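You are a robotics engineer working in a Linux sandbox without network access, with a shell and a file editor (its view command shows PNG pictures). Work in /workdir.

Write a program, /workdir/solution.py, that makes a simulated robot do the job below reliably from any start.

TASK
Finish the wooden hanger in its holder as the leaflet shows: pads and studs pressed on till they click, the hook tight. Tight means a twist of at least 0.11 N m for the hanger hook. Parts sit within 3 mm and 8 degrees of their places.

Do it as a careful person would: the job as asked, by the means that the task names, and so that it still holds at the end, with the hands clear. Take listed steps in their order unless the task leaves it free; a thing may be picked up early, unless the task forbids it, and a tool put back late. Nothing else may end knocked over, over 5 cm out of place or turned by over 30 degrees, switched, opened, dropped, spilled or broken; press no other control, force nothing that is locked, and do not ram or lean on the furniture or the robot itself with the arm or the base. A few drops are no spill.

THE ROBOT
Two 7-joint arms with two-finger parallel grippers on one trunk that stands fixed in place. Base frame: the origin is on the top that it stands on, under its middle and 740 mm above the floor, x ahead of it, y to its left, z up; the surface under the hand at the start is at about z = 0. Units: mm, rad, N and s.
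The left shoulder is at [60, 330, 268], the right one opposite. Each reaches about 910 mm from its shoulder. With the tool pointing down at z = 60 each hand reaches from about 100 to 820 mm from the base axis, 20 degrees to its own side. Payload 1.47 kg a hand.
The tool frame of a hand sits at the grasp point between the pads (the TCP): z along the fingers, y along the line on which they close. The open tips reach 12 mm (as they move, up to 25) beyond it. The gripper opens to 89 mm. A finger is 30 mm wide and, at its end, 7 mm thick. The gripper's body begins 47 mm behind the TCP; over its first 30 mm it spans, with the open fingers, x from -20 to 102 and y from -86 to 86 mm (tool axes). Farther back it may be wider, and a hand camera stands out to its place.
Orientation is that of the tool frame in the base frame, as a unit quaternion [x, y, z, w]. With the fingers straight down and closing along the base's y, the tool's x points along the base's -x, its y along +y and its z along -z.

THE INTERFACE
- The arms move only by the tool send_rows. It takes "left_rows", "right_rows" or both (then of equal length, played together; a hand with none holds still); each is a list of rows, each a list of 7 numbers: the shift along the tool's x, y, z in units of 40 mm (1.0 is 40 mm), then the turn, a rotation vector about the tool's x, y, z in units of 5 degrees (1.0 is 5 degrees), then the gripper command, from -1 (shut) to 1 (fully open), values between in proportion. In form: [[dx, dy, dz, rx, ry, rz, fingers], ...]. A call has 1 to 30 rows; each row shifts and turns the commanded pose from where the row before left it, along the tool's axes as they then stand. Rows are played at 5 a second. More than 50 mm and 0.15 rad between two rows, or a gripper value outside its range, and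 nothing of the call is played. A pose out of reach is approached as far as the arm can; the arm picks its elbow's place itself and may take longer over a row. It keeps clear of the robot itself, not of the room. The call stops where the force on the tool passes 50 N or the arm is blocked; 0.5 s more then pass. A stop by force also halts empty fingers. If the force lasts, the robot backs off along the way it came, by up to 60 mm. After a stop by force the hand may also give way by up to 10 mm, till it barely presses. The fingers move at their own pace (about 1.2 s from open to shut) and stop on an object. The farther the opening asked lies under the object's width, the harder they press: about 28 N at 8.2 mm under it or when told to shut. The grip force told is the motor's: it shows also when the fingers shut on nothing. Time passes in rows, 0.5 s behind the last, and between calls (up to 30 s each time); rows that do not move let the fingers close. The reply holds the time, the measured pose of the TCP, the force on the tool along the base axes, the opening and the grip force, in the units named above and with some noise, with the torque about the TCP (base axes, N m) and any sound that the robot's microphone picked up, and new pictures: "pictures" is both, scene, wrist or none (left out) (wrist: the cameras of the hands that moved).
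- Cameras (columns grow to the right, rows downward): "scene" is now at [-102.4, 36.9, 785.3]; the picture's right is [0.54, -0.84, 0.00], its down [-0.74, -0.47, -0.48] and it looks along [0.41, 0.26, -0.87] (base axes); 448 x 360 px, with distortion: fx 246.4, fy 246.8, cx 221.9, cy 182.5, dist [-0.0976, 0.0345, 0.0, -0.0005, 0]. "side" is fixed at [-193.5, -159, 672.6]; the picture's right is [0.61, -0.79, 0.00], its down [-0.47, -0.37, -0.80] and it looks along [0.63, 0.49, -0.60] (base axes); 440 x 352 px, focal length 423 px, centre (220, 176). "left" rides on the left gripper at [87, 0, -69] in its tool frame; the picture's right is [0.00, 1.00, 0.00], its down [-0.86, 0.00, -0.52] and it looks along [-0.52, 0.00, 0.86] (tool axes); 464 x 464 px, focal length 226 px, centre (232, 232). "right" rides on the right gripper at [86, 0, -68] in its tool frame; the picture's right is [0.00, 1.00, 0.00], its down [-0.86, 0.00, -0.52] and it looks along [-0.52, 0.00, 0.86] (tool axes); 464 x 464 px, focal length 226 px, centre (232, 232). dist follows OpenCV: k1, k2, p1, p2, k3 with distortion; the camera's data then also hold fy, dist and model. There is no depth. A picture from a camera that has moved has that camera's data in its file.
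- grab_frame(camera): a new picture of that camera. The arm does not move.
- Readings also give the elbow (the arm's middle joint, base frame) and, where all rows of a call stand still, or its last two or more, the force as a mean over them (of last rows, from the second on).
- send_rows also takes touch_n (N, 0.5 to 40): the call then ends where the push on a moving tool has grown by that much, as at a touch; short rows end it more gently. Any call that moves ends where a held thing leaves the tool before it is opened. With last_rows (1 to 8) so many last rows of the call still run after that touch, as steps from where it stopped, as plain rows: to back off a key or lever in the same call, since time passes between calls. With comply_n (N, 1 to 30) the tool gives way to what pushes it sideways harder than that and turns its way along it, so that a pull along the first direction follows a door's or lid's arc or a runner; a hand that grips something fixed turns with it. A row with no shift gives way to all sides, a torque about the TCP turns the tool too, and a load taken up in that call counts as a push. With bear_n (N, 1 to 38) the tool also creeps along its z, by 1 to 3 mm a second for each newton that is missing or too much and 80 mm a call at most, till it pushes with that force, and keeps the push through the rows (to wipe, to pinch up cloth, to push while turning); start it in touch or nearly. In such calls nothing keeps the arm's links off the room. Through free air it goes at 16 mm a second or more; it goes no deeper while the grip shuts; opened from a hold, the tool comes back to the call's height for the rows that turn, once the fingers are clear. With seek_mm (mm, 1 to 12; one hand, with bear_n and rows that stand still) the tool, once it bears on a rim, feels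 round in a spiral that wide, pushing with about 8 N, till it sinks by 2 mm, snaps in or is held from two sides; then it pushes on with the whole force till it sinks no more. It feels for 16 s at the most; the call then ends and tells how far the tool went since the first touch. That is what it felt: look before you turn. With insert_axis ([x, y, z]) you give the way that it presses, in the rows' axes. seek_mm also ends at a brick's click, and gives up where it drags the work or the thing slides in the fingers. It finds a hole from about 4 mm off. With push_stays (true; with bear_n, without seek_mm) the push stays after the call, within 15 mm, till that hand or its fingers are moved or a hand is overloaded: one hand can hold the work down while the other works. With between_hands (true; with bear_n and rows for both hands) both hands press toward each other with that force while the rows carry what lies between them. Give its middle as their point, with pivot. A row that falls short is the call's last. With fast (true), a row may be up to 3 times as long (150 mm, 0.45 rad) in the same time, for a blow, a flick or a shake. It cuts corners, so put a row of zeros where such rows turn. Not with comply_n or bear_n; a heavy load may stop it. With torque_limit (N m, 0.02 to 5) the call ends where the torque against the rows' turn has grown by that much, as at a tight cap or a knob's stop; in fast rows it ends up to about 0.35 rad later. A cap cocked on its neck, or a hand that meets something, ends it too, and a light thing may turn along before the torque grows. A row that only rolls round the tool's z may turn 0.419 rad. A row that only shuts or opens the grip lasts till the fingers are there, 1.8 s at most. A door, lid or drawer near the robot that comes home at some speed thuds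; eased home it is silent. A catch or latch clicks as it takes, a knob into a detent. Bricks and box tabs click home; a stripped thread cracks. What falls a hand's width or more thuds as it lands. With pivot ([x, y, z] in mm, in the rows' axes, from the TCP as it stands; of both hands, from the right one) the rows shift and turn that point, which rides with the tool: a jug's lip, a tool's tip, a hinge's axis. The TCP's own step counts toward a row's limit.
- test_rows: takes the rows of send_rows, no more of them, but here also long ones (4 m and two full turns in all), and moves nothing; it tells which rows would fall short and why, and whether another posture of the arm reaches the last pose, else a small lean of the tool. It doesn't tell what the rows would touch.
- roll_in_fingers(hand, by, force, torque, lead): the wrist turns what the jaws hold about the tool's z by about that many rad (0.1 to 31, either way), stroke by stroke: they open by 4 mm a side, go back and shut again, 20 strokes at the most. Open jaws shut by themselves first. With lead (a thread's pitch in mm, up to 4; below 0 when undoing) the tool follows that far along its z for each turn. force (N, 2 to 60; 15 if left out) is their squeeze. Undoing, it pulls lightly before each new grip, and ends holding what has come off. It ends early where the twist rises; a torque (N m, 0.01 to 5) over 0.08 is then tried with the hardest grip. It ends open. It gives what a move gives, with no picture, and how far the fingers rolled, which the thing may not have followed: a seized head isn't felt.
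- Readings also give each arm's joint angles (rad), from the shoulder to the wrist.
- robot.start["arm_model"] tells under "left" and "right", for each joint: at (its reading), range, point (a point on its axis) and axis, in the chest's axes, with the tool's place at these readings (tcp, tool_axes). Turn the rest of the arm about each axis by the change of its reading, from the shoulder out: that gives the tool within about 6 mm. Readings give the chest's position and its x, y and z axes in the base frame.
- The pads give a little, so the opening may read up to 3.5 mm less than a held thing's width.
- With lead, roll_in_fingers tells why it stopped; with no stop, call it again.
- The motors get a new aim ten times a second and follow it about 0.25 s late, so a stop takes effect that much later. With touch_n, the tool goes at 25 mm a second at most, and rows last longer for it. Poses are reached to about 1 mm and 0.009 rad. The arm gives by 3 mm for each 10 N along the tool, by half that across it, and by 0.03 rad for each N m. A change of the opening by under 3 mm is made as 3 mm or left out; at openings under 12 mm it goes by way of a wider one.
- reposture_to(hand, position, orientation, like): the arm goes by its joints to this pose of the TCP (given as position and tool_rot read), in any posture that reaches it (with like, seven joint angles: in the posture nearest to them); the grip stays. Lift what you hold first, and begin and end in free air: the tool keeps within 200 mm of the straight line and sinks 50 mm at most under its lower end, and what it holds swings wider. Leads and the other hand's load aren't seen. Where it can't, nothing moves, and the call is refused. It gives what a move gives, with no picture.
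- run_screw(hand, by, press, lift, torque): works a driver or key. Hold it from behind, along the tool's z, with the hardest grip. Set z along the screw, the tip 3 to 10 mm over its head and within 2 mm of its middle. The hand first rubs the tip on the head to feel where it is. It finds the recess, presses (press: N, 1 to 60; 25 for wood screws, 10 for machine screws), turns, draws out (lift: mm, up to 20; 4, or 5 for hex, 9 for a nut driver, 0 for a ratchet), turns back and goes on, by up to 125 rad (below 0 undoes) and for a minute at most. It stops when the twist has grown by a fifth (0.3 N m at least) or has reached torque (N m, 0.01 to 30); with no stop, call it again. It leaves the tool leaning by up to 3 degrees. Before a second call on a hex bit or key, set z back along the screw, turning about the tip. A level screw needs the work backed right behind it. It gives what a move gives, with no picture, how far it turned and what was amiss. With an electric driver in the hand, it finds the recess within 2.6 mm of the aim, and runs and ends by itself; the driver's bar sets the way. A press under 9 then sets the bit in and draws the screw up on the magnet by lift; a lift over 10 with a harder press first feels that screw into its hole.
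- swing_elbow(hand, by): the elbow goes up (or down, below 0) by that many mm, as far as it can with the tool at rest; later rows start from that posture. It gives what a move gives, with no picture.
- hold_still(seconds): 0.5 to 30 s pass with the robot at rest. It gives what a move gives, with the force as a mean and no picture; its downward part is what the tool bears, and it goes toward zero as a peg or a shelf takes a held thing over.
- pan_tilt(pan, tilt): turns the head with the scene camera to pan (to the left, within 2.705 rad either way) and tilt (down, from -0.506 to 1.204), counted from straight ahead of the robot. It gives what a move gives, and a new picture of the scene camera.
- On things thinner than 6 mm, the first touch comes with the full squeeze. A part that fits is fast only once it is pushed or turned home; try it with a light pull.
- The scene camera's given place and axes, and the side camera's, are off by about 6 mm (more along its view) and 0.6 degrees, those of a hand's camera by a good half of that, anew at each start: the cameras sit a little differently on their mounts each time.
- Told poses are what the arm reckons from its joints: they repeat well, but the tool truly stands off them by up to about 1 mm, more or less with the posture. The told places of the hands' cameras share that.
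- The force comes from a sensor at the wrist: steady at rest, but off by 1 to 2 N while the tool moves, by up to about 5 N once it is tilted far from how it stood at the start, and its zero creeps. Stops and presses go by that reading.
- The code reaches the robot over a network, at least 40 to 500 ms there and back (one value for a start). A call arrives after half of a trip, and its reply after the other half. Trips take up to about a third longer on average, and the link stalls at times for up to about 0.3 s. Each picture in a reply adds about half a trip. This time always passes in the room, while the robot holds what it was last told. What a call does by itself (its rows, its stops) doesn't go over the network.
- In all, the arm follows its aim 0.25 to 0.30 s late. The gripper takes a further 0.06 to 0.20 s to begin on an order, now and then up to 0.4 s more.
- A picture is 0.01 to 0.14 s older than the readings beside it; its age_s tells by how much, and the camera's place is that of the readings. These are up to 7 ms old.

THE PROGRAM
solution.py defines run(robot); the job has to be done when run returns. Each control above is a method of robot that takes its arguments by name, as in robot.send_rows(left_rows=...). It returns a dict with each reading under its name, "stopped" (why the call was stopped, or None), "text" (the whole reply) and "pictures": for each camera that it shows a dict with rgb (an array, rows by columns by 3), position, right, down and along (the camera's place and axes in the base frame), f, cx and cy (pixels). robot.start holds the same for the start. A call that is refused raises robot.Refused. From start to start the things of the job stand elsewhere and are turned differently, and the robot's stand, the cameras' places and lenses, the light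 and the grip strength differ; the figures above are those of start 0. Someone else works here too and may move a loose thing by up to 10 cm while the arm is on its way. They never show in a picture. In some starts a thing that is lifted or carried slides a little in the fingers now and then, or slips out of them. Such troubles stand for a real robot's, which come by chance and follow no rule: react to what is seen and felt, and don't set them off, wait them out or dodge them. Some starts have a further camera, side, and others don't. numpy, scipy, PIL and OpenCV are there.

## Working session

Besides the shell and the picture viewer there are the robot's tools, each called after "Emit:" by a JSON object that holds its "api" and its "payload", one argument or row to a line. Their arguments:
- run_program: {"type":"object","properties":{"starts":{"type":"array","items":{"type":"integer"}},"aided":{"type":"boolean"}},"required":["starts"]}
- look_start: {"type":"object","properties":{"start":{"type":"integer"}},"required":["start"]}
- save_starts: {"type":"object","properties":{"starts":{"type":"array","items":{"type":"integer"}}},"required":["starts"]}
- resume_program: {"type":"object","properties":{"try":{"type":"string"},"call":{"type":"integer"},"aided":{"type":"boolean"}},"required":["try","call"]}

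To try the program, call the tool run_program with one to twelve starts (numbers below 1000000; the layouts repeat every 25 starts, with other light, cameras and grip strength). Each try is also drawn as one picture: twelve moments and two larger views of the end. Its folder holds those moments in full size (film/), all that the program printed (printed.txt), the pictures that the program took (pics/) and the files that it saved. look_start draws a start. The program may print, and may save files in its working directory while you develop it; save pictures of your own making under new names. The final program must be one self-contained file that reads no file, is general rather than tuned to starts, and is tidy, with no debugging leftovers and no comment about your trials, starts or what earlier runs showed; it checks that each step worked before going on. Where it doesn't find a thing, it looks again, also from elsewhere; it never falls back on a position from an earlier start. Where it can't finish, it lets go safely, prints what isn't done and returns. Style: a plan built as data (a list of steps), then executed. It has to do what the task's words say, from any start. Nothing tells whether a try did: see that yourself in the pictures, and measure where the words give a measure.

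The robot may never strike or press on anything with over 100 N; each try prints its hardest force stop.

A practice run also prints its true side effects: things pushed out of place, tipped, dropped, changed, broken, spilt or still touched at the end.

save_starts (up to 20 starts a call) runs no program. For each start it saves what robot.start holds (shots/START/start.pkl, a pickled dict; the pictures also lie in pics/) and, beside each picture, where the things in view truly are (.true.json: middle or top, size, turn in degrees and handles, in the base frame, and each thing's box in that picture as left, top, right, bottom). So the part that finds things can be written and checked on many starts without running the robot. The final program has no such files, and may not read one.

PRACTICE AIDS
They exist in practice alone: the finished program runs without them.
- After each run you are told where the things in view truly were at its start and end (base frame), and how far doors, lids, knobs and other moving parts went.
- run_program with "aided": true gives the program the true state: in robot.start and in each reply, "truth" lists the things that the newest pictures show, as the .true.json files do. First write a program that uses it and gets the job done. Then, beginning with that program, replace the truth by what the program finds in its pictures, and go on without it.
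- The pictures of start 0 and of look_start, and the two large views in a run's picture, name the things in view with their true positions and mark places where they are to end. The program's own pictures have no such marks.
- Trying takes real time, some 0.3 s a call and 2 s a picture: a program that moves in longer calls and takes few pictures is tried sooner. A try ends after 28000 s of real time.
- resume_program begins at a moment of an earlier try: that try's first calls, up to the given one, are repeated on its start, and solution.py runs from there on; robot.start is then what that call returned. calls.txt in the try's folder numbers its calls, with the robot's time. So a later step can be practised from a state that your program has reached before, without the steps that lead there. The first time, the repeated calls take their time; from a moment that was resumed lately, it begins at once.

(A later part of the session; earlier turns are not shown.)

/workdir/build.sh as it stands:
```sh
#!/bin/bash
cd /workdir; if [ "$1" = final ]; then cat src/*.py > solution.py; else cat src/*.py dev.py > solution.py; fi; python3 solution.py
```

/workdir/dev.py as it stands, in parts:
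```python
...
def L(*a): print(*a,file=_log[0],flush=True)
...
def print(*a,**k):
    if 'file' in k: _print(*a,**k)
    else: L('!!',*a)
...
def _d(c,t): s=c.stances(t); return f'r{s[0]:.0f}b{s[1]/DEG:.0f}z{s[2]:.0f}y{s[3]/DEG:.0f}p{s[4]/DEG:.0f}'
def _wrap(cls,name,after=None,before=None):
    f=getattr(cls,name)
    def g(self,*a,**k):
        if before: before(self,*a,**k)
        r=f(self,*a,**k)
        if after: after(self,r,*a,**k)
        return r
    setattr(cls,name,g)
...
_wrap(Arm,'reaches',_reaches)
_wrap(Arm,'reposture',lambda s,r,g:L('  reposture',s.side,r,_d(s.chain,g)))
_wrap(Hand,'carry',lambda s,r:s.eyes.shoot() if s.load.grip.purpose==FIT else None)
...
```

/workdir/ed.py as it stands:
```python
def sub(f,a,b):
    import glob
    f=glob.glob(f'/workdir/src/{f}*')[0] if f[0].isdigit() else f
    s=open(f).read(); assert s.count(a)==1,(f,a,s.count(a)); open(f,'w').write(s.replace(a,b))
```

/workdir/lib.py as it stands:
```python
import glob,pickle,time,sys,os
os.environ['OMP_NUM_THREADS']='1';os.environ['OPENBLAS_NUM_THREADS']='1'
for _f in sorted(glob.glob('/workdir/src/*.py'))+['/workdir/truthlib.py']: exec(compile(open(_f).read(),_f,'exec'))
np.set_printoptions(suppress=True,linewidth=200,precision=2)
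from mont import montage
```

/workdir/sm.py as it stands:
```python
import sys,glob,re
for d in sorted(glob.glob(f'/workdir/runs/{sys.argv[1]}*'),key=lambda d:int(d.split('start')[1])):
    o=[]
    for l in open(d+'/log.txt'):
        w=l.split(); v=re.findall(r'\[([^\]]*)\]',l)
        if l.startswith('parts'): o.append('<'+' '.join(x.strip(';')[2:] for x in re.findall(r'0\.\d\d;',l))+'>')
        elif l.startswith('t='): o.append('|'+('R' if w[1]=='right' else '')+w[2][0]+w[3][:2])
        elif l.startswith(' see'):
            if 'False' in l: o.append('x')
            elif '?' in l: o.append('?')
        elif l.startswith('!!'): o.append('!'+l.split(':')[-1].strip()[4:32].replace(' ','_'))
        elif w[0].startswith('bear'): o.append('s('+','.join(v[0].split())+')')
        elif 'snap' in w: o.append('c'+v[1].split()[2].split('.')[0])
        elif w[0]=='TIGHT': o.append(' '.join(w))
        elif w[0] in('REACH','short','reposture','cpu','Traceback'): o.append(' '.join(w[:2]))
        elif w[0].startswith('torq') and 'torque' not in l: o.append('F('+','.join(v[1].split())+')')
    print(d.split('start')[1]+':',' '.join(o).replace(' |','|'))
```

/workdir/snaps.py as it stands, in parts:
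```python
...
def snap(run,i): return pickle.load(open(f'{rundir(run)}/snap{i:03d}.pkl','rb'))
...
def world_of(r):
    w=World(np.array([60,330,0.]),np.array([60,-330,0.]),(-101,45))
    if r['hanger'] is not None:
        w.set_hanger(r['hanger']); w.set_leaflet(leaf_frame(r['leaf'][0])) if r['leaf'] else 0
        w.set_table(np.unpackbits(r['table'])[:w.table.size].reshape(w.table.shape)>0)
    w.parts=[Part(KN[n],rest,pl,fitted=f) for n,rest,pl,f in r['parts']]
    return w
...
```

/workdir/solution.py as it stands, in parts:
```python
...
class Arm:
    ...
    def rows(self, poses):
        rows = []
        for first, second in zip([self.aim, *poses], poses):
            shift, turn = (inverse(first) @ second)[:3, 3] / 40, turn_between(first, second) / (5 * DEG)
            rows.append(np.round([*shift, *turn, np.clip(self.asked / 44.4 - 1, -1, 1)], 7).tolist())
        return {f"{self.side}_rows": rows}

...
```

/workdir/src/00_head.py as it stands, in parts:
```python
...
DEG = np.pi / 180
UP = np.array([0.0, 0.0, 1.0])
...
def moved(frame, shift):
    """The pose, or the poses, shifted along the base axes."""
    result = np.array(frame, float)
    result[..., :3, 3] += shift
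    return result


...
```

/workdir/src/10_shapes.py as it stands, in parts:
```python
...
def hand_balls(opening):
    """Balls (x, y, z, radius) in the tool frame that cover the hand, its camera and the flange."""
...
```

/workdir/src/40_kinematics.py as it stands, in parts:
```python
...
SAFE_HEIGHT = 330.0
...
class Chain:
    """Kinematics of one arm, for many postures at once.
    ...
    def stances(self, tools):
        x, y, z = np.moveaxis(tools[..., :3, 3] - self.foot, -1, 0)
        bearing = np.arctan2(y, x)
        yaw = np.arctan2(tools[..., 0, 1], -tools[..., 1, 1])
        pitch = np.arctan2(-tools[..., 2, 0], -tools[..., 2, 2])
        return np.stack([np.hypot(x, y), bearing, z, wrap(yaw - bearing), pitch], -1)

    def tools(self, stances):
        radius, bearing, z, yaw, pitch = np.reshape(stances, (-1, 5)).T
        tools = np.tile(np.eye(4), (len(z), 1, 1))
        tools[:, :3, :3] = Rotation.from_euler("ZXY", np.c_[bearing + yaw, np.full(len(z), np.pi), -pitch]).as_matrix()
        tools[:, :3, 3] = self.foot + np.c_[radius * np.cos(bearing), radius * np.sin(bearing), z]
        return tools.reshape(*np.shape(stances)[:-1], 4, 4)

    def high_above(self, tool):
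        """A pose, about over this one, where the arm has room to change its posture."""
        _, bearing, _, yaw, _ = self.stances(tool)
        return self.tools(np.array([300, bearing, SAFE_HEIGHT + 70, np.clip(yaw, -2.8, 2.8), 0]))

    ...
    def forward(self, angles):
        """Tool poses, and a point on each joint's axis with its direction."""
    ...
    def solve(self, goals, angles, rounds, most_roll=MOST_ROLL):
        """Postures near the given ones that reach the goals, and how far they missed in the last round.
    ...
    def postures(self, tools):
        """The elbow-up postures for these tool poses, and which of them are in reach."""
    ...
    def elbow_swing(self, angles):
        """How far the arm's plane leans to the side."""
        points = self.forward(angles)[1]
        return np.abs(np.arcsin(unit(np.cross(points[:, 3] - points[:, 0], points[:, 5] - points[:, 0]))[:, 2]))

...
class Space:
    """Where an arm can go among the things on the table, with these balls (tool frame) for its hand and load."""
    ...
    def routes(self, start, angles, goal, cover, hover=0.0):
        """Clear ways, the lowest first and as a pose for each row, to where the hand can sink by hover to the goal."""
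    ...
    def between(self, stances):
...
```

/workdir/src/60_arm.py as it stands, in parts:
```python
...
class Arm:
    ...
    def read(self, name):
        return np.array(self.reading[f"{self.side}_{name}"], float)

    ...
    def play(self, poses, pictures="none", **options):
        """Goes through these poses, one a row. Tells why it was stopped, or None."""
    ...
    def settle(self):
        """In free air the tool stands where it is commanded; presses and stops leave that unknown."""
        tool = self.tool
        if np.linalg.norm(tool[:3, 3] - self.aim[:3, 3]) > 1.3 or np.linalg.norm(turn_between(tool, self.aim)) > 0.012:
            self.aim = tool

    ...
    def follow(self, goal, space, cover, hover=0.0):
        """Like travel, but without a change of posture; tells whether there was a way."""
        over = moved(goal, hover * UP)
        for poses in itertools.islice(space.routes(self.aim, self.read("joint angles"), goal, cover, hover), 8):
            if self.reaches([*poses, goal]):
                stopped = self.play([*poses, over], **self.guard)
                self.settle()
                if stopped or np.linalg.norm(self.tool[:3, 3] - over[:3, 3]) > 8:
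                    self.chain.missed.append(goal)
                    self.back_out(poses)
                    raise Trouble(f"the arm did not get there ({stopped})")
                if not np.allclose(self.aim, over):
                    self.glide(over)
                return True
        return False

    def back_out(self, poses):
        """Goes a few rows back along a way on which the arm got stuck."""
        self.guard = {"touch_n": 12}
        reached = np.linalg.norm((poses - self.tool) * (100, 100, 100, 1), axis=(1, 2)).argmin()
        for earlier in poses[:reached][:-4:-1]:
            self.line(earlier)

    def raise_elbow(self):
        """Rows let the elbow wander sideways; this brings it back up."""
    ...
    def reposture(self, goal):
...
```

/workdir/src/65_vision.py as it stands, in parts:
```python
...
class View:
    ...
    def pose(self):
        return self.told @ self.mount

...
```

View /workdir/v/a.png

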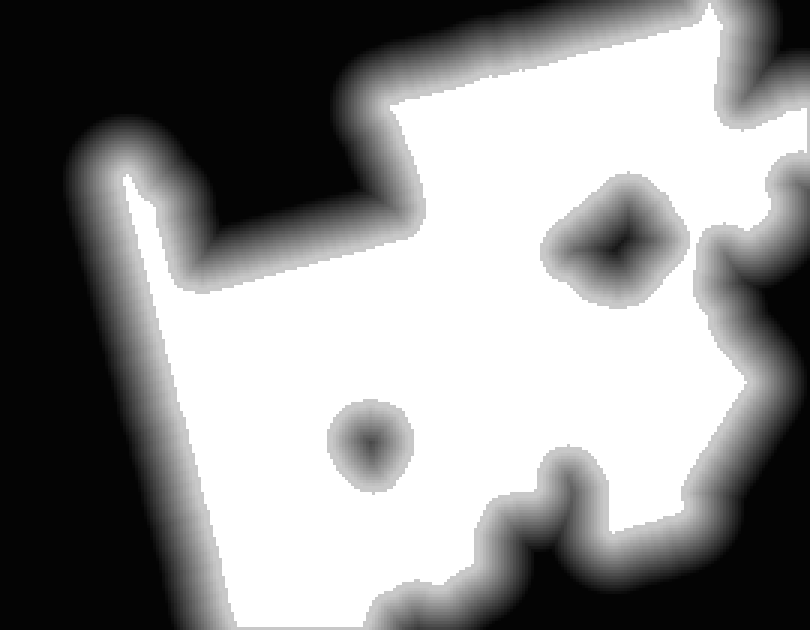

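```bash
cd /workdir && cat > e4.py <<'E'
from ed import sub
sub('40','''        Where the last joint can roll no further, the others stand in for it.
        """
''','''        Where a joint can turn no further, the others stand in for it.
        """
        low, high = np.r_[self.low[:6], -most_roll], np.r_[self.high[:6], most_roll]
''')
sub('40','slope[np.sign(step[:, 6]) * angles[:, 6] >= most_roll, 6] = 0','slope[np.where(step > 0, angles >= high, angles <= low)] = 0')
sub('40','np.clip(angles + step, [*self.low[:6], -most_roll], [*self.high[:6], most_roll])','np.clip(angles + step, low, high)')
E
python3 e4.py && ./build.sh && cat > t5.py <<'E'
from snaps import *
st=pickle.load(open('runs/024_start10/st.pkl','rb'))
s0=pickle.load(open('shots/10/start.pkl','rb')); c=Chain(s0['arm_model']['left'],pose(s0['chest position']))
r=snap('023_start10',23); w=world_of(r); sp=Space(c,w)
TT=lambda st:pose(st['left_position'],Rotation.from_quat(st['left_tool_rot']).as_rotvec())
T=TT(st); q=np.array(st['left_joint angles'])
for g in (c.high_above(T),moved(T,310*UP)): print(len(list(sp.routes(T,q,g,hand_balls(36)))))
a=np.array(r['left_joint angles'])[None]
P=sp.between([c.stances(TT(r)),c.stances(T)])
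for p in P:
    a,m=c.solve(p[None],a,4,3.05); i=c.postures(p[None])[0]; print(a[0].round(2).tolist(),round(c.elbow_swing(a)[0]/DEG),i[0,:3].round(2).tolist(),round(c.elbow_swing(i)[0]/DEG))
E
python3 t5.py
```

```text
41
41
[1.76, -0.66, -1.7, 2.77, 0.25, 0.94, -2.31] 37 [1.2, 0.12, -1.01] 6
[1.66, -0.6, -1.53, 2.81, 0.25, 0.88, -2.26] 34 [1.17, -0.09, -0.93] 4
[1.55, -0.57, -1.33, 2.85, 0.24, 0.82, -2.18] 31 [1.12, -0.23, -0.81] 10
[1.45, -0.56, -1.15, 2.89, 0.2, 0.77, -2.08] 29 [1.08, -0.33, -0.7] 12
[1.37, -0.55, -0.98, 2.92, 0.14, 0.72, -1.96] 26 [1.05, -0.39, -0.58] 12
[1.31, -0.55, -0.83, 2.94, 0.07, 0.69, -1.82] 23 [1.01, -0.44, -0.46] 11
[1.26, -0.54, -0.68, 2.95, -0.0, 0.67, -1.69] 19 [0.99, -0.46, -0.34] 8
[1.22, -0.52, -0.54, 2.95, -0.08, 0.66, -1.54] 15 [0.96, -0.47, -0.21] 6
[1.19, -0.5, -0.41, 2.94, -0.16, 0.66, -1.4] 11 [0.93, -0.47, -0.09] 2
[1.16, -0.46, -0.29, 2.92, -0.24, 0.68, -1.26] 7 [0.9, -0.45, 0.02] 1
[1.14, -0.42, -0.17, 2.89, -0.32, 0.72, -1.12] 4 [0.87, -0.42, 0.14] 3
[1.13, -0.37, -0.07, 2.86, -0.4, 0.77, -0.98] 1 [0.84, -0.38, 0.24] 5
[1.13, -0.31, 0.02, 2.81, -0.48, 0.84, -0.85] 0 [0.82, -0.33, 0.34] 6
[1.13, -0.23, 0.09, 2.76, -0.55, 0.92, -0.73] 1 [0.81, -0.26, 0.42] 6
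```

```bash
cd /workdir && cat > e5.py <<'E'
from ed import sub
sub('60','''                stopped = self.play([*poses, over], **self.guard)
                self.settle()
''','''                stopped = self.drive([*poses, over])
''')
sub('60','''    def back_out(self, poses):''','''    def drive(self, poses):
        """Plays a way through free air. Where the hand pitches much, it pauses now and then to raise the elbow."""
        count = 7 if np.ptp(self.chain.stances(np.array(poses))[:, 4]) > 40 * DEG else len(poses)
        for k in range(0, len(poses), count):
            some = poses[k:k + count]
            stopped = self.play(some + some[-1:], **self.guard)
            self.settle()
            if stopped:
                return stopped
            self.raise_elbow()
        return None

    def back_out(self, poses):''')
sub('60','''stopped = self.drive([*poses, over])''','''stopped = self.drive([*poses[:-1], over])''')
sub('dev.py','''_wrap(Arm,'reposture',''','''def _re(s,r):
    sw=s.chain.elbow_swing(s.read('joint angles')[None])[0]/DEG
    if max(sw,s._sw)>55: L('  elbow',f'{s._sw:.0f}>{sw:.0f}',_d(s.chain,s.aim),s.reading[s.side+'_joint angles'])
_wrap(Arm,'raise_elbow',_re,lambda s:setattr(s,'_sw',s.chain.elbow_swing(s.read('joint angles')[None])[0]/DEG))
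_wrap(Arm,'reposture',''')
sub('sm.py',"'REACH',","'REACH','elbow',")
E
python3 e5.py && ./build.sh
```

```text
(no output)
```

Emit:
{"api": "run_program", "payload": {
  "starts": [10],
  "aided": true
}}

```text
start 10: the program ran to its end; ended at 697 s after 392 calls; force stops 0; side effects: none; picture: runs/025_start10/film.png
truly, at the start (base frame, mm): size ring middle [35.0, 553.0, 8.0], turned -137.0 degrees; shoulder pad middle [5.0, 470.0, 15.0], turned -92.0 degrees; strap stud middle [219.0, 350.0, 8.0], turned 42.0 degrees; shoulder pad middle [150.0, 399.0, 15.0], turned -57.0 degrees; strap stud middle [219.0, 202.0, 8.0], turned -154.0 degrees; hanger hook middle [100.0, 625.0, 2.0], turned 1.0 degrees; small blue t-shirt middle [388.0, -74.0, 24.0], its own corners (two of the hem, then the upper outer ends) [[365.0, -57.0, 2.0], [314.0, -25.0, 3.0], [331.0, -11.0, 4.0], [453.0, -103.0, 1.0]], the middle of its top edge [364.0, 43.0, 2.0], 26% lying open; small wooden hanger middle [245.0, 435.0, 75.0], turned -76.0 degrees
truly, at the end (base frame, mm): size ring middle [35.0, 553.0, 8.0], turned -137.0 degrees; shoulder pad middle [5.0, 470.0, 15.0], turned -92.0 degrees; strap stud middle [219.0, 350.0, 8.0], turned 42.0 degrees; shoulder pad middle [150.0, 399.0, 15.0], turned -57.0 degrees; strap stud middle [228.0, 500.0, 91.0], turned 43.0 degrees; hanger hook middle [100.0, 625.0, 2.0], turned 1.0 degrees; folded orange t-shirt middle [447.0, -412.0, 30.0], turned -74.0 degrees; folded white t-shirt middle [455.0, -417.0, 10.0], turned -77.0 degrees; cedar block middle [303.0, -670.0, 9.0], turned -84.0 degrees; small wooden hanger middle [245.0, 435.0, 75.0], turned -76.0 degrees; wool soap middle [197.0,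 -698.0, 10.0], turned -70.0 degrees
```

```bash
cd /workdir && python3 sm.py 025
```

```text
10: <94 92 83 91 91 83>|RSst reposture right short right short right !lear_way_for_the_arm ?|Sst|Tst|Fst c24 !d_no_stud_that_the_fingers_c ?|RSst reposture right short right short right !lear_way_for_the_arm !d_no_stud_that_the_fingers_c|RSst reposture right short right short right !lear_way_for_the_arm !d_no_stud_that_the_fingers_c|RSst reposture right short right short right !lear_way_for_the_arm ? !d_no_stud_that_the_fingers_c|RSst reposture right short right short right !lear_way_for_the_arm !d_no_stud_that_the_fingers_c|RSst reposture right short right short right !lear_way_for_the_arm !d_no_stud_that_the_fingers_c|RSst reposture right short right short right !lear_way_for_the_arm !d_no_stud_that_the_fingers_c|RSst reposture right short right short right !lear_way_for_the_arm !d_no_stud_that_the_fingers_c|RSst reposture right short right short right !lear_way_for_the_arm !d_not_press_on_the_right_stu !s_on_the_right_stud;_press_o cpu 123
```

```bash
cd /workdir && grep -v "^ see" runs/025_start10/log.txt | cut -c1-210 | sed -n '2,22p'; grep -A4 "right SHIFT" runs/022_start10/log.txt | cut -c1-200 | head -20
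```

```text
hanger [244.6 435.2 -75.5] [([245.0, 435.0, 75.0], -76.0)] mount [-3.  -3.7  0.2] [0.22, -0.12, 0.31]
t=9.0 right SHIFT stud r694b78z26y-63p-0 w 28 46 -> r625b64z26y-69p0 [345. 230. 105.]
  reposture right True r300b78z400y-63p-0
  short right r694b78z81y-63p-0 of 17 16: the arm would meet the other arm; short by 34.0 mm and 0.0 rad; no clear posture reach goal r694b78z26y-63p-0
  short right r694b78z81y-63p-0 of 17 16: the arm would meet the other arm; short by 20.0 mm and 0.0 rad; no clear posture reach goal r694b78z26y-63p-0
!! press on the left stud: no clear way for the arm
t=197.9 left SHIFT stud r203b-39z30y65p23 w 16 34 -> r272b-49z30y49p23 [240. 125. 180.]
t=236.7 left TURN stud r287b-46z27y-133p-60 w 16 38 -> r268b-42z32y-108p29 [ 275.  160. -150.]
t=282.9 left FIT stud r273b-38z30y-28p-0 w 16 36 -> r239b45z108y59p-0 [227.8 500.1 164.5]
  held 25 [228.9 500.  162.6] 15.6 ([229.0, 500.0, 147.0], 43.0, 0)
    touc2.5 [ 0.3  0.4 -0.1] F [ 0.2 -0.5  0.4] o 15.6  
    top 1.1
    touc27.6 [228.6 500.  127. ] F [-1.3 -1.6 24.9] o 0.0 snap 
!! press on the right stud: found no stud that the fingers can get at
t=170.0 right SHIFT stud r694b78z26y-63p-0 w 28 36 -> r625b64z26y-69p0 [345. 230. 105.]
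  reposture right True r300b78z400y-63p-0
  short right r694b78z81y-63p-0 of 17 16: the arm would meet the other arm; short by 42.0 mm and 0.0 rad; no clear posture reach goal r694b78z26y-63p-0
  short right r694b78z81y-63p-0 of 17 16: the arm would meet the other arm; short by 41.0 mm and 0.0 rad; no clear posture reach goal r694b78z26y-63p-0
!! press on the right stud: no clear way for the arm
!! press on the right stud: found no stud that the fingers can get at
t=373.8 right SHIFT stud r695b78z26y-63p-0 w 28 46 -> r625b64z26y-69p0 [345. 230. 105.]
t=6.7 right SHIFT stud r694b78z26y-64p-0 w 28 46 -> r610b67z26y-72p0 [310. 230. 105.]
  reposture right True r300b78z400y-64p-0
    touc2.5 [300.1 232.   25.9] F [-0.1  0.1  0.9] o 27.2  
 see [13, 14] True stud lying [310.2 230.6 108.4] 0.91  ([311.0, 230.0, 8.0], 25.0, 87)
t=202.9 left TURN stud r282b-25z27y133p-60 w 16 38 -> r308b-22z32y112p29 [345. 195.  90.]
```

```bash
cd /workdir && cat > t6.py <<'E'
from snaps import *
s0=pickle.load(open('shots/10/start.pkl','rb')); c=Chain(s0['arm_model']['left'],pose(s0['chest position']))
for st in ((380,80,330),(420,110,400),(450,110,400),(400,120,400),(480,120,400)):
    T=c.tools(np.array([st[0],st[1]*DEG,st[2],0,0])); a,ok=c.postures(T[None]); print(st,T[:3,3],a.round(2).tolist(),c.forward(a)[1][0,3].round(),ok)
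E
python3 t6.py; grep -n "reposture\|swing" runs/025_start10/calls.txt | head -12 | tr '\n' ';'
```

```text
(380, 80, 330) [126.09 704.13 330.  ] [[-1.4, -0.34, -0.0, 2.09, -0.0, 1.39, -0.0]] [ 52. 284. 562.] [ True]
(420, 110, 400) [-83.55 724.57 400.  ] [[-1.92, -0.17, -0.0, 1.73, -0.0, 1.58, -0.0]] [ 59. 332. 566.] [ True]
(450, 110, 400) [-93.81 752.76 400.  ] [[-1.92, -0.07, -0.0, 1.62, 0.0, 1.59, -0.0]] [ 49. 361. 564.] [ True]
(400, 120, 400) [-139.9   676.31  400.  ] [[-2.09, -0.24, -0.0, 1.8, -0.0, 1.58, -0.0]] [ 69. 315. 565.] [ True]
(480, 120, 400) [-179.9   745.59  400.  ] [[-2.09, 0.04, -0.0, 1.5, 0.0, 1.6, -0.0]] [ 28. 385. 559.] [ True]
3:3 7.9 s swing_elbow;7:7 13.8 s swing_elbow;10:10 16.9 s swing_elbow;16:16 24.8 s swing_elbow;18:18 26.6 s swing_elbow;21:21 30.8 s swing_elbow;23:23 32.6 s swing_elbow;29:29 42.4 s swing_elbow;33:33 46.4 s swing_elbow;37:37 58.5 s swing_elbow;39:39 63.1 s swing_elbow;42:42 66.9 s swing_elbow;
```

View /workdir/runs/025_start10/film.png

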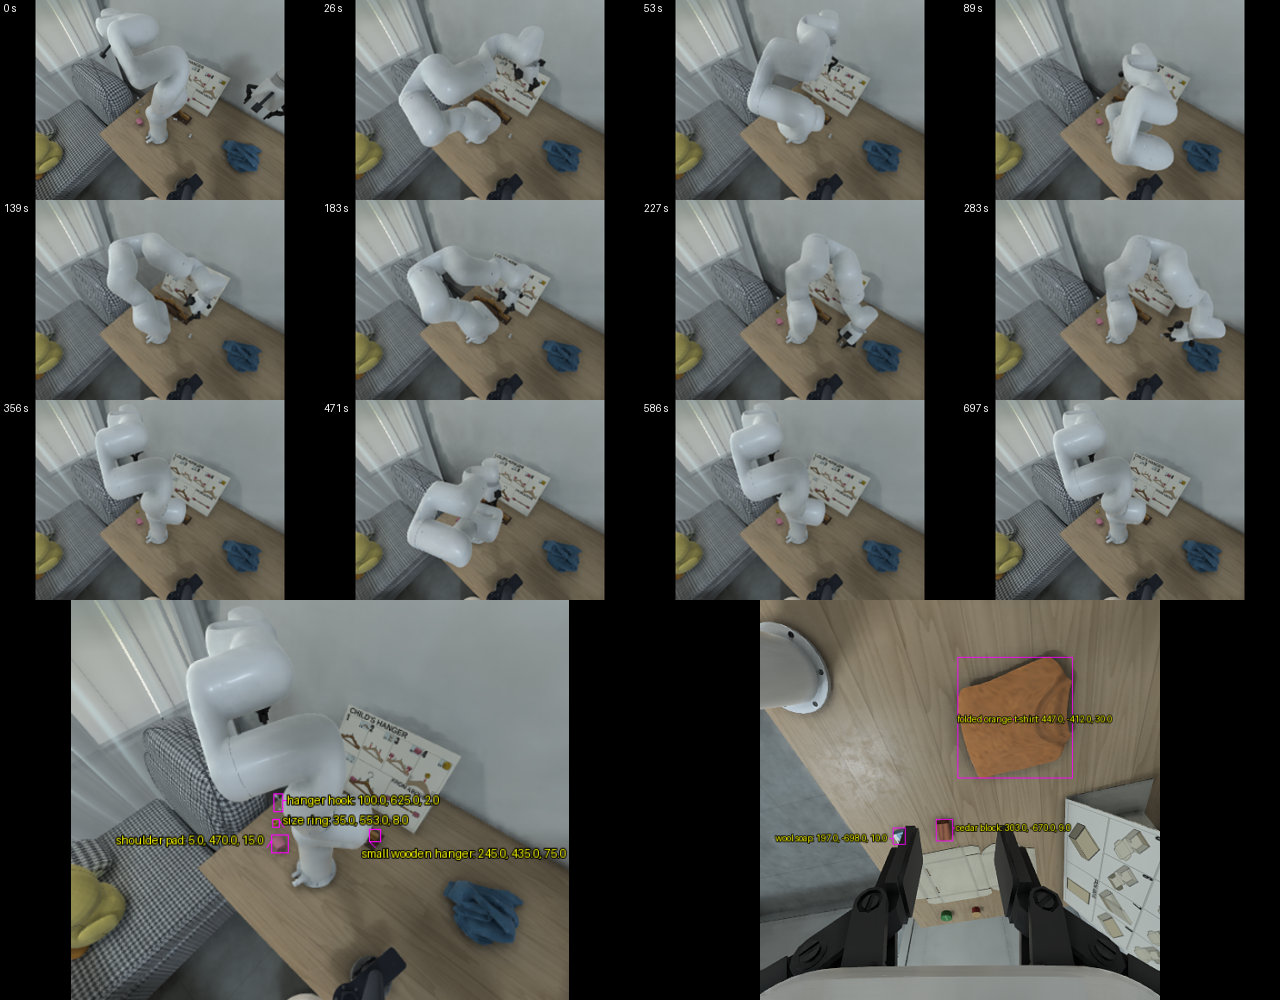

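```bash
cd /workdir && grep "reposture" runs/025_start10/calls.txt | head -2; cat src/*.py > solution.py; cat >> solution.py <<'E'

def run(robot):
    l,r=Arm(robot,'left'),Arm(robot,'right')
    goal=r.chain.tools(np.array([694,78*DEG,26,-63*DEG,0]))
    def test(n):
        out=[]
        for dx in (0,-20,-40):
            g=moved(goal,(dx,0,0)); t=robot.test_rows(**r.rows([moved(g,(0,-100,200)),moved(g,55*UP),g]))['text']
            out.append(t[t.index('(row'):][:70] if 'fall short' in t else 'ok')
        print(n,l.reading['left_joint angles'][:3],out)
    test('as is')
    park=l.chain.tools(np.array([440,100*DEG,400,0,0]))
    for tw in (0,0.6,1.15):
        like=l.chain.postures(park[None])[0][0]+tw*np.array([-1,0,1,0,0,0,0])
        l.reading=robot.reposture_to(hand='left',position=park[:3,3].tolist(),orientation=Rotation.from_matrix(park[:3,:3]).as_quat().tolist(),like=like.tolist())
        test(tw)
E
```

```text
79 161.8 s reposture_to
198 365.6 s reposture_to
```

Emit:
{"api": "resume_program", "payload": {
  "try": "025_start10",
  "call": 79
}}

```text
start 10: the program ran to its end; ended at 168 s after 15 calls; force stops 0; side effects: none; picture: runs/026_start10/film.png
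truly, at the start (base frame, mm): size ring middle [35.0, 553.0, 8.0], turned -137.0 degrees; shoulder pad middle [5.0, 470.0, 15.0], turned -92.0 degrees; strap stud middle [219.0, 350.0, 8.0], turned 42.0 degrees; shoulder pad middle [150.0, 399.0, 15.0], turned -57.0 degrees; strap stud middle [219.0, 202.0, 8.0], turned -154.0 degrees; hanger hook middle [100.0, 625.0, 2.0], turned 1.0 degrees; small blue t-shirt middle [388.0, -74.0, 24.0], its own corners (two of the hem, then the upper outer ends) [[365.0, -57.0, 2.0], [314.0, -25.0, 3.0], [331.0, -11.0, 4.0], [453.0, -103.0, 1.0]], the middle of its top edge [364.0, 43.0, 2.0], 26% lying open; small wooden hanger middle [245.0, 435.0, 75.0], turned -76.0 degrees
truly, at the end (base frame, mm): size ring middle [35.0, 553.0, 8.0], turned -137.0 degrees; shoulder pad middle [5.0, 470.0, 15.0], turned -92.0 degrees; strap stud middle [219.0, 350.0, 8.0], turned 42.0 degrees; shoulder pad middle [150.0, 399.0, 15.0], turned -57.0 degrees; strap stud middle [219.0, 202.0, 8.0], turned -154.0 degrees; hanger hook middle [100.0, 625.0, 2.0], turned 1.0 degrees
as is [-0.761, -0.396, -0.518] ['(row 1: the arm would meet the other arm; short by 108.0 mm and 0.0 ra', '(row 1: the arm would meet the other arm; short by 123.0 mm and 0.0 ra', '(row 1: the arm would meet the other arm; short by 128.0 mm and 0.0 ra']
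0 [-1.677, -0.105, -0.063] ['(row 1: the arm would meet the other arm; short by 31.0 mm and 0.0 rad', '(row 1: the arm would meet the other arm; short by 38.0 mm and 0.0 rad', '(row 1: the arm would meet the other arm; short by 48.0 mm and 0.0 rad']
0.6 [-2.37, -0.126, 0.569] ['(row 2: the arm would meet the other arm; short by 88.0 mm and 0.0 rad', '(row 2: the arm would meet the other arm; short by 157.0 mm and 0.0 ra', '(row 2: the arm would meet the other arm; short by 175.0 mm and 0.0 ra']
1.15 [-2.773, -0.183, 0.911] ['ok', '(row 2: the arm would meet the other arm; short by 73.0 mm and 0.0 rad', '(row 2: the arm would meet the other arm; short by 176.0 mm and 0.0 ra']
```

```bash
cd /workdir && cat src/*.py > solution.py; cat >> solution.py <<'E'

def run(robot):
    l,r=Arm(robot,'left'),Arm(robot,'right')
    goal=r.chain.tools(np.array([694,78*DEG,26,-63*DEG,0]))
    def test(n):
        out=[]
        for dx in (0,-5,-10,-20):
            g=moved(goal,(dx,0,0)); t=robot.test_rows(**r.rows([moved(g,(40,-250,150)),moved(g,(10,-80,55)),moved(g,55*UP),g]))['text']
            out.append(t[t.index('(row'):][1:6]+t[t.index('short by',t.index('(row')):][8:75] if 'fall short' in t else 'ok')
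        print(n,l.reading['left_joint angles'][:3],out)
    for R,b,tw in ((440,100,1.15),(480,100,1.3),(440,130,.8)):
        park=l.chain.tools(np.array([R,b*DEG,400,0,0]))
        like=l.chain.postures(park[None])[0][0]+tw*np.array([-1,0,1,0,0,0,0])
        l.reading=robot.reposture_to(hand='left',position=park[:3,3].tolist(),orientation=Rotation.from_matrix(park[:3,:3]).as_quat().tolist(),like=like.tolist())
        test(tw)
E
```

```text
(no output)
```

Emit:
{"api": "resume_program", "payload": {
  "try": "025_start10",
  "call": 79
}}

```text
start 10: the program ran to its end; ended at 170 s after 15 calls; force stops 0; side effects: none; picture: runs/027_start10/film.png
truly, at the start (base frame, mm): size ring middle [35.0, 553.0, 8.0], turned -137.0 degrees; shoulder pad middle [5.0, 470.0, 15.0], turned -92.0 degrees; strap stud middle [219.0, 350.0, 8.0], turned 42.0 degrees; shoulder pad middle [150.0, 399.0, 15.0], turned -57.0 degrees; strap stud middle [219.0, 202.0, 8.0], turned -154.0 degrees; hanger hook middle [100.0, 625.0, 2.0], turned 1.0 degrees; small blue t-shirt middle [388.0, -74.0, 24.0], its own corners (two of the hem, then the upper outer ends) [[365.0, -57.0, 2.0], [314.0, -25.0, 3.0], [331.0, -11.0, 4.0], [453.0, -103.0, 1.0]], the middle of its top edge [364.0, 43.0, 2.0], 26% lying open; small wooden hanger middle [245.0, 435.0, 75.0], turned -76.0 degrees
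truly, at the end (base frame, mm): size ring middle [35.0, 553.0, 8.0], turned -137.0 degrees; shoulder pad middle [5.0, 470.0, 15.0], turned -92.0 degrees; strap stud middle [219.0, 350.0, 8.0], turned 42.0 degrees; shoulder pad middle [150.0, 399.0, 15.0], turned -57.0 degrees; strap stud middle [219.0, 202.0, 8.0], turned -154.0 degrees; hanger hook middle [100.0, 625.0, 2.0], turned 1.0 degrees
1.15 [-2.798, -0.188, 0.929] ['ok', 'row 3 8.0 mm and 0.0 rad; another posture of the arm reaches the last po', 'row 3 16.0 mm and 0.0 rad; another posture of the arm reaches the last p', 'row 3 34.0 mm and 0.0 rad; no clear posture reaches the last pose from h']
1.3 [-2.882, 0.106, 1.218] ['ok', 'ok', 'ok', 'row 3 34.0 mm and 0.0 rad; no clear posture reaches the last pose from h']
0.8 [-2.969, -0.129, 0.637] ['ok', 'ok', 'ok', 'row 3 34.0 mm and 0.0 rad; no clear posture reaches the last pose from h']
```

```bash
cd /workdir && cat > e6.py <<'E'
from ed import sub
sub('60','''    def reposture(self, goal):
        try:
''','''    def reposture(self, goal, twist=0.0):
        """Goes to the elbow-up posture for this pose, with the shoulder twisted that far to the left under the upper arm."""
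        like = self.chain.postures(goal[None])[0][0] + (-twist, 0, twist, 0, 0, 0, 0)
        try:
''')
sub('60','''position=goal[:3, 3].tolist(),
                                                   orientation=Rotation.from_matrix(goal[:3, :3]).as_quat().tolist(),
                                                   like=self.chain.postures(goal[None])[0][0].tolist())''','''position=goal[:3, 3].tolist(), like=like.tolist(),
                                                   orientation=Rotation.from_matrix(goal[:3, :3]).as_quat().tolist())''')
sub('80','parking=(380, 80 * DEG, SAFE_HEIGHT, 0, 0)','parking=(480, 100 * DEG, SAFE_HEIGHT + 70, 0, 0)')
sub('80','''                    self.worker.park()
''','''                    self.make_room()
''')
sub('80','''    def unload(self):
        """Puts back what''','''    def make_room(self):
        """Parks the worker, with the bulge of its shoulder turned away from the helper."""
        self.worker.park()
        self.worker.arm.reposture(self.worker.parking, twist=1.3)

    def unload(self):
        """Puts back what''')
sub('80','''            self.helper.park()
            for part in self.world.parts:''','''            self.helper.park()
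            self.worker.arm.reposture(self.worker.arm.aim)
            for part in self.world.parts:''')
E
python3 e6.py && ./build.sh
```

```text
(no output)
```

Emit:
{"api": "run_program", "payload": {
  "starts": [10,6],
  "aided": true
}}

```text
start 10: the program crashed; ended at 154 s after 70 calls; force stops 0; side effects: none; picture: runs/028_start10/film.png
truly, at the start (base frame, mm): size ring middle [35.0, 553.0, 8.0], turned -137.0 degrees; shoulder pad middle [5.0, 470.0, 15.0], turned -92.0 degrees; strap stud middle [219.0, 350.0, 8.0], turned 42.0 degrees; shoulder pad middle [150.0, 399.0, 15.0], turned -57.0 degrees; strap stud middle [219.0, 202.0, 8.0], turned -154.0 degrees; hanger hook middle [100.0, 625.0, 2.0], turned 1.0 degrees; small blue t-shirt middle [388.0, -74.0, 24.0], its own corners (two of the hem, then the upper outer ends) [[365.0, -57.0, 2.0], [314.0, -25.0, 3.0], [331.0, -11.0, 4.0], [453.0, -103.0, 1.0]], the middle of its top edge [364.0, 43.0, 2.0], 26% lying open; small wooden hanger middle [245.0, 435.0, 75.0], turned -76.0 degrees
truly, at the end (base frame, mm): size ring middle [35.0, 553.0, 8.0], turned -137.0 degrees; shoulder pad middle [5.0, 470.0, 15.0], turned -92.0 degrees; strap stud middle [219.0, 350.0, 8.0], turned 42.0 degrees; shoulder pad middle [150.0, 399.0, 15.0], turned -57.0 degrees; strap stud middle [219.0, 202.0, 8.0], turned -154.0 degrees; hanger hook middle [100.0, 625.0, 2.0], turned 1.0 degrees; folded orange t-shirt middle [447.0, -412.0, 30.0], turned -74.0 degrees; folded white t-shirt middle [455.0, -417.0, 10.0], turned -77.0 degrees; cedar block middle [303.0, -670.0, 9.0], turned -84.0 degrees; wool soap middle [197.0, -698.0, 10.0], turned -70.0 degrees
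Traceback (most recent call last):
  File "solution.py", line 1862, in run
    try: _run(robot)
         ~~~~^^^^^^^
  File "solution.py", line 1786, in run
    job.do(steps[0])
    ~~~~~~^^^^^^^^^^
  File "solution.py", line 1752, in do
    self.make_room()
    ~~~~~~~~~~~~~~^^
  File "solution.py", line 1767, in make_room
    self.worker.arm.reposture(self.worker.parking, twist=1.3)
    ~~~~~~~~~~~~~~~~~~~~~~~~~^^^^^^^^^^^^^^^^^^^^^^^^^^^^^^^^
  File "solution.py", line 1814, in g
    if after: after(self,r,*a,**k)
              ~~~~~^^^^^^^^^^^^^^^
TypeError: <lambda>() got an unexpected keyword argument 'twist'

start 6: the program ran to its end; ended at 984 s after 522 calls; force stops 0; side effects: none; picture: runs/028_start6/film.png
truly, at the start (base frame, mm): size ring middle [357.0, 301.0, 8.0], turned 165.0 degrees; shoulder pad middle [307.0, 686.0, 15.0], turned -161.0 degrees; strap stud middle [151.0, 605.0, 8.0], turned 130.0 degrees; shoulder pad middle [381.0, 245.0, 15.0], turned 112.0 degrees; strap stud middle [211.0, 641.0, 8.0], turned 96.0 degrees; hanger hook middle [363.0, 537.0, 7.0], turned -178.0 degrees; small blue t-shirt middle [417.0, -29.0, 24.0], its own corners (two of the hem, then the upper outer ends) [[401.0, -6.0, 2.0], [360.0, 39.0, 3.0], [381.0, 48.0, 4.0], [472.0, -75.0, 1.0]], the middle of its top edge [427.0, 91.0, 2.0], 26% lying open
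truly, at the end (base frame, mm): size ring middle [420.0, 500.0, 118.0], turned -102.0 degrees; shoulder pad middle [424.0, 624.0, 53.0], turned -92.0 degrees; strap stud middle [418.0, 433.0, 91.0], turned -35.0 degrees; shoulder pad middle [416.0, 376.0, 53.0], turned -92.0 degrees; strap stud middle [422.0, 567.0, 91.0], turned 59.0 degrees; hanger hook middle [420.0, 500.0, 167.0], turned -92.0 degrees; folded orange t-shirt middle [381.0, -370.0, 30.0], turned -90.0 degrees; folded white t-shirt middle [388.0, -376.0, 10.0], turned -93.0 degrees; cedar block middle [172.0, -579.0, 9.0], turned -99.0 degrees; wool soap middle [62.0, -576.0, 10.0], turned -85.0 degrees
```

```bash
cd /workdir && python3 sm.py 028
```

```text
6: <95 94 87 91 90 77>|Sst|Tst|Fst s(0.1,1.1,-0.7) c17|Tst|Fst s(1.4,-1.1,1.) c17|Fpa s(2.7,1.3,2.3) c28|Fpa s(-0.9,0.6,1.3) c26|Fsi s(1.7,1.3,-0.8)|Sho|Tho !part_slipped_out_of_the_fing|Sho|Tho|Fho s(-0.1,-2.4,3.4) TIGHT True 0.34 -1.2 !he_hanger_is_finished. cpu 115
Traceback (most recent call last):
  File "/workdir/sm.py", line 12, in <module>
    elif w[0].startswith('bear'): o.append('s('+','.join(v[0].split())+')')
         ~^^^
IndexError: list index out of range
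```

```bash
cd /workdir && python3 - <<'E'
from ed import sub
sub('dev.py',"lambda s,r,g:L('  reposture'","lambda s,r,g,twist=0:L('  reposture'")
sub('sm.py',"w=l.split();","w=l.split() or [''];")
E
./build.sh
```

```text
(no output)
```

Emit:
{"api": "run_program", "payload": {
  "starts": [10,11,12,13,14,15],
  "aided": true
}}

```text
start 10: the program ran to its end; ended at 965 s after 519 calls; force stops 0; side effects: none; picture: runs/029_start10/film.png
truly, at the start (base frame, mm): size ring middle [35.0, 553.0, 8.0], turned -137.0 degrees; shoulder pad middle [5.0, 470.0, 15.0], turned -92.0 degrees; strap stud middle [219.0, 350.0, 8.0], turned 42.0 degrees; shoulder pad middle [150.0, 399.0, 15.0], turned -57.0 degrees; strap stud middle [219.0, 202.0, 8.0], turned -154.0 degrees; hanger hook middle [100.0, 625.0, 2.0], turned 1.0 degrees; small blue t-shirt middle [388.0, -74.0, 24.0], its own corners (two of the hem, then the upper outer ends) [[365.0, -57.0, 2.0], [314.0, -25.0, 3.0], [331.0, -11.0, 4.0], [453.0, -103.0, 1.0]], the middle of its top edge [364.0, 43.0, 2.0], 26% lying open; small wooden hanger middle [245.0, 435.0, 75.0], turned -76.0 degrees
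truly, at the end (base frame, mm): size ring middle [245.0, 435.0, 118.0], turned -125.0 degrees; shoulder pad middle [213.0, 555.0, 53.0], turned -76.0 degrees; strap stud middle [228.0, 500.0, 91.0], turned 84.0 degrees; shoulder pad middle [275.0, 315.0, 53.0], turned -75.0 degrees; strap stud middle [261.0, 370.0, 91.0], turned -122.0 degrees; hanger hook middle [100.0, 625.0, 2.0], turned 1.0 degrees; folded orange t-shirt middle [447.0, -412.0, 30.0], turned -74.0 degrees; folded white t-shirt middle [455.0, -417.0, 10.0], turned -77.0 degrees; cedar block middle [303.0, -670.0, 9.0], turned -84.0 degrees; wool soap middle [197.0, -698.0, 10.0], turned -70.0 degrees

start 11: the program ran to its end; ended at 971 s after 479 calls; force stops 0; side effects: none; picture: runs/029_start11/film.png
truly, at the start (base frame, mm): size ring middle [392.0, 345.0, 8.0], turned 76.0 degrees; shoulder pad middle [439.0, 27.0, 15.0], turned -16.0 degrees; strap stud middle [367.0, 83.0, 8.0], turned 69.0 degrees; shoulder pad middle [175.0, 122.0, 15.0], turned 129.0 degrees; strap stud middle [284.0, 154.0, 8.0], turned 89.0 degrees; hanger hook middle [318.0, 346.0, 7.0], turned -146.0 degrees; hanger leaflet middle [634.0, 92.0, 133.0], turned -105.0 degrees; small wooden hanger middle [460.0, 233.0, 75.0], turned -101.0 degrees
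truly, at the end (base frame, mm): size ring middle [460.0, 233.0, 118.0], turned 146.0 degrees; shoulder pad middle [484.0, 354.0, 53.0], turned -101.0 degrees; strap stud middle [447.0, 167.0, 91.0], turned -120.0 degrees; shoulder pad middle [436.0, 111.0, 53.0], turned 79.0 degrees; strap stud middle [473.0, 298.0, 91.0], turned 139.0 degrees; hanger hook middle [460.0, 233.0, 167.0], turned -103.0 degrees; small blue t-shirt middle [371.0, -288.0, 24.0], its own corners (two of the hem, then the upper outer ends) [[358.0, -264.0, 2.0], [325.0, -212.0, 3.0], [347.0, -207.0, 4.0], [417.0, -343.0, 1.0]], the middle of its top edge [400.0, -172.0, 2.0], 26% lying open; folded orange t-shirt middle [279.0, -619.0, 30.0], turned -100.0 degrees; folded white t-shirt middle [285.0, -627.0, 10.0], turned -102.0 degrees

start 12: the program ran to its end; ended at 1069 s after 492 calls; force stops 0; side effects: none; picture: runs/029_start12/film.png
truly, at the start (base frame, mm): size ring middle [284.0, 339.0, 8.0], turned -1.0 degrees; shoulder pad middle [256.0, 273.0, 15.0], turned 74.0 degrees; strap stud middle [243.0, 144.0, 8.0], turned -118.0 degrees; shoulder pad middle [283.0, 434.0, 15.0], turned -36.0 degrees; strap stud middle [197.0, 393.0, 8.0], turned 42.0 degrees; hanger hook middle [155.0, 209.0, 7.0], turned 132.0 degrees; hanger leaflet middle [543.0, 140.0, 133.0], turned -96.0 degrees; small wooden hanger middle [365.0, 281.0, 75.0], turned -98.0 degrees; small blue t-shirt middle [300.0, -244.0, 24.0], its own corners (two of the hem, then the upper outer ends) [[286.0, -220.0, 2.0], [251.0, -170.0, 3.0], [273.0, -164.0, 4.0], [349.0, -296.0, 1.0]], the middle of its top edge [324.0, -127.0, 2.0], 26% lying open
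truly, at the end (base frame, mm): size ring middle [365.0, 282.0, 118.0], turned 47.0 degrees; shoulder pad middle [347.0, 159.0, 53.0], turned -98.0 degrees; strap stud middle [355.0, 215.0, 91.0], turned -105.0 degrees; shoulder pad middle [383.0, 404.0, 53.0], turned 81.0 degrees; strap stud middle [375.0, 348.0, 91.0], turned 128.0 degrees; hanger hook middle [365.0, 281.0, 167.0], turned -97.0 degrees; folded orange t-shirt middle [224.0, -579.0, 30.0], turned -97.0 degrees; small blue t-shirt middle [300.0, -244.0, 24.0], its own corners (two of the hem, then the upper outer ends) [[286.0, -220.0, 2.0], [251.0, -170.0, 3.0], [273.0, -164.0, 4.0], [349.0, -296.0, 1.0]], the middle of its top edge [324.0, -127.0, 2.0], 26% lying open; folded white t-shirt middle [230.0, -586.0, 10.0], turned -100.0 degrees

start 13: the program ran to its end; ended at 1042 s after 519 calls; force stops 0; side effects: none; picture: runs/029_start13/film.png
truly, at the start (base frame, mm): size ring middle [441.0, 97.0, 8.0], turned 15.0 degrees; shoulder pad middle [186.0, 502.0, 15.0], turned -121.0 degrees; strap stud middle [348.0, 324.0, 8.0], turned -71.0 degrees; shoulder pad middle [259.0, 279.0, 15.0], turned 175.0 degrees; strap stud middle [188.0, 355.0, 8.0], turned -62.0 degrees; hanger hook middle [296.0, 413.0, 7.0], turned 19.0 degrees; small blue t-shirt middle [408.0, -196.0, 24.0], its own corners (two of the hem, then the upper outer ends) [[392.0, -174.0, 2.0], [352.0, -127.0, 3.0], [373.0, -119.0, 4.0], [461.0, -244.0, 1.0]], the middle of its top edge [421.0, -77.0, 2.0], 26% lying open; hanger leaflet middle [614.0, 298.0, 133.0], turned -95.0 degrees; small wooden hanger middle [423.0, 332.0, 75.0], turned -93.0 degrees
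truly, at the end (base frame, mm): size ring middle [423.0, 332.0, 118.0], turned -17.0 degrees; shoulder pad middle [416.0, 209.0, 53.0], turned 87.0 degrees; strap stud middle [427.0, 400.0, 91.0], turned 140.0 degrees; shoulder pad middle [430.0, 457.0, 53.0], turned -93.0 degrees; strap stud middle [419.0, 266.0, 91.0], turned -40.0 degrees; hanger hook middle [423.0, 333.0, 167.0], turned -92.0 degrees; folded orange t-shirt middle [364.0, -537.0, 30.0], turned -92.0 degrees; folded white t-shirt middle [371.0, -543.0, 10.0], turned -94.0 degrees; small blue t-shirt middle [408.0, -196.0, 24.0], its own corners (two of the hem, then the upper outer ends) [[392.0, -174.0, 2.0], [352.0, -127.0, 3.0], [373.0, -119.0, 4.0], [461.0, -244.0, 1.0]], the middle of its top edge [421.0, -77.0, 2.0], 26% lying open

start 14: the program ran to its end; ended at 1052 s after 464 calls; force stops 0; side effects: none; picture: runs/029_start14/film.png
truly, at the start (base frame, mm): size ring middle [382.0, 369.0, 8.0], turned -175.0 degrees; shoulder pad middle [349.0, 287.0, 15.0], turned 178.0 degrees; strap stud middle [207.0, 443.0, 8.0], turned -92.0 degrees; shoulder pad middle [281.0, 329.0, 15.0], turned 170.0 degrees; strap stud middle [411.0, 450.0, 8.0], turned 152.0 degrees; hanger hook middle [356.0, 452.0, 7.0], turned 155.0 degrees; small wooden hanger middle [454.0, 389.0, 75.0], turned -100.0 degrees; hanger leaflet middle [633.0, 312.0, 133.0], turned -99.0 degrees; small blue t-shirt middle [374.0, -134.0, 24.0], its own corners (two of the hem, then the upper outer ends) [[360.0, -109.0, 2.0], [327.0, -58.0, 3.0], [349.0, -53.0, 4.0], [421.0, -187.0, 1.0]], the middle of its top edge [401.0, -17.0, 2.0], 26% lying open
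truly, at the end (base frame, mm): size ring middle [454.0, 388.0, 118.0], turned 106.0 degrees; shoulder pad middle [476.0, 511.0, 53.0], turned -101.0 degrees; strap stud middle [442.0, 323.0, 91.0], turned 155.0 degrees; shoulder pad middle [432.0, 267.0, 53.0], turned 79.0 degrees; strap stud middle [466.0, 455.0, 91.0], turned 40.0 degrees; hanger hook middle [454.0, 389.0, 167.0], turned -101.0 degrees; folded orange t-shirt middle [288.0, -466.0, 30.0], turned -99.0 degrees; folded white t-shirt middle [294.0, -474.0, 10.0], turned -101.0 degrees; small blue t-shirt middle [374.0, -134.0, 24.0], its own corners (two of the hem, then the upper outer ends) [[360.0, -109.0, 2.0], [327.0, -58.0, 3.0], [349.0, -53.0, 4.0], [421.0, -187.0, 1.0]], the middle of its top edge [401.0, -17.0, 2.0], 26% lying open

start 15: the program ran to its end; ended at 1161 s after 568 calls; force stops 0; side effects: none; picture: runs/029_start15/film.png
truly, at the start (base frame, mm): size ring middle [144.0, 481.0, 8.0], turned 131.0 degrees; shoulder pad middle [251.0, 233.0, 15.0], turned -144.0 degrees; strap stud middle [406.0, 486.0, 8.0], turned -56.0 degrees; shoulder pad middle [259.0, 387.0, 15.0], turned -61.0 degrees; strap stud middle [201.0, 298.0, 8.0], turned 63.0 degrees; hanger hook middle [165.0, 162.0, 7.0], turned -122.0 degrees; small blue t-shirt middle [417.0, -172.0, 24.0], its own corners (two of the hem, then the upper outer ends) [[397.0, -153.0, 2.0], [350.0, -113.0, 3.0], [370.0, -102.0, 4.0], [477.0, -211.0, 1.0]], the middle of its top edge [410.0, -53.0, 2.0], 26% lying open
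truly, at the end (base frame, mm): size ring middle [346.0, 351.0, 118.0], turned 76.0 degrees; shoulder pad middle [359.0, 229.0, 53.0], turned -84.0 degrees; strap stud middle [339.0, 418.0, 91.0], turned -177.0 degrees; shoulder pad middle [332.0, 475.0, 53.0], turned 96.0 degrees; strap stud middle [353.0, 285.0, 91.0], turned -39.0 degrees; hanger hook middle [346.0, 352.0, 167.0], turned -83.0 degrees; folded orange t-shirt middle [428.0, -515.0, 30.0], turned -82.0 degrees; folded white t-shirt middle [436.0, -521.0, 10.0], turned -85.0 degrees; small blue t-shirt middle [417.0, -172.0, 24.0], its own corners (two of the hem, then the upper outer ends) [[397.0, -153.0, 2.0], [350.0, -113.0, 3.0], [370.0, -102.0, 4.0], [477.0, -211.0, 1.0]], the middle of its top edge [410.0, -53.0, 2.0], 26% lying open
```

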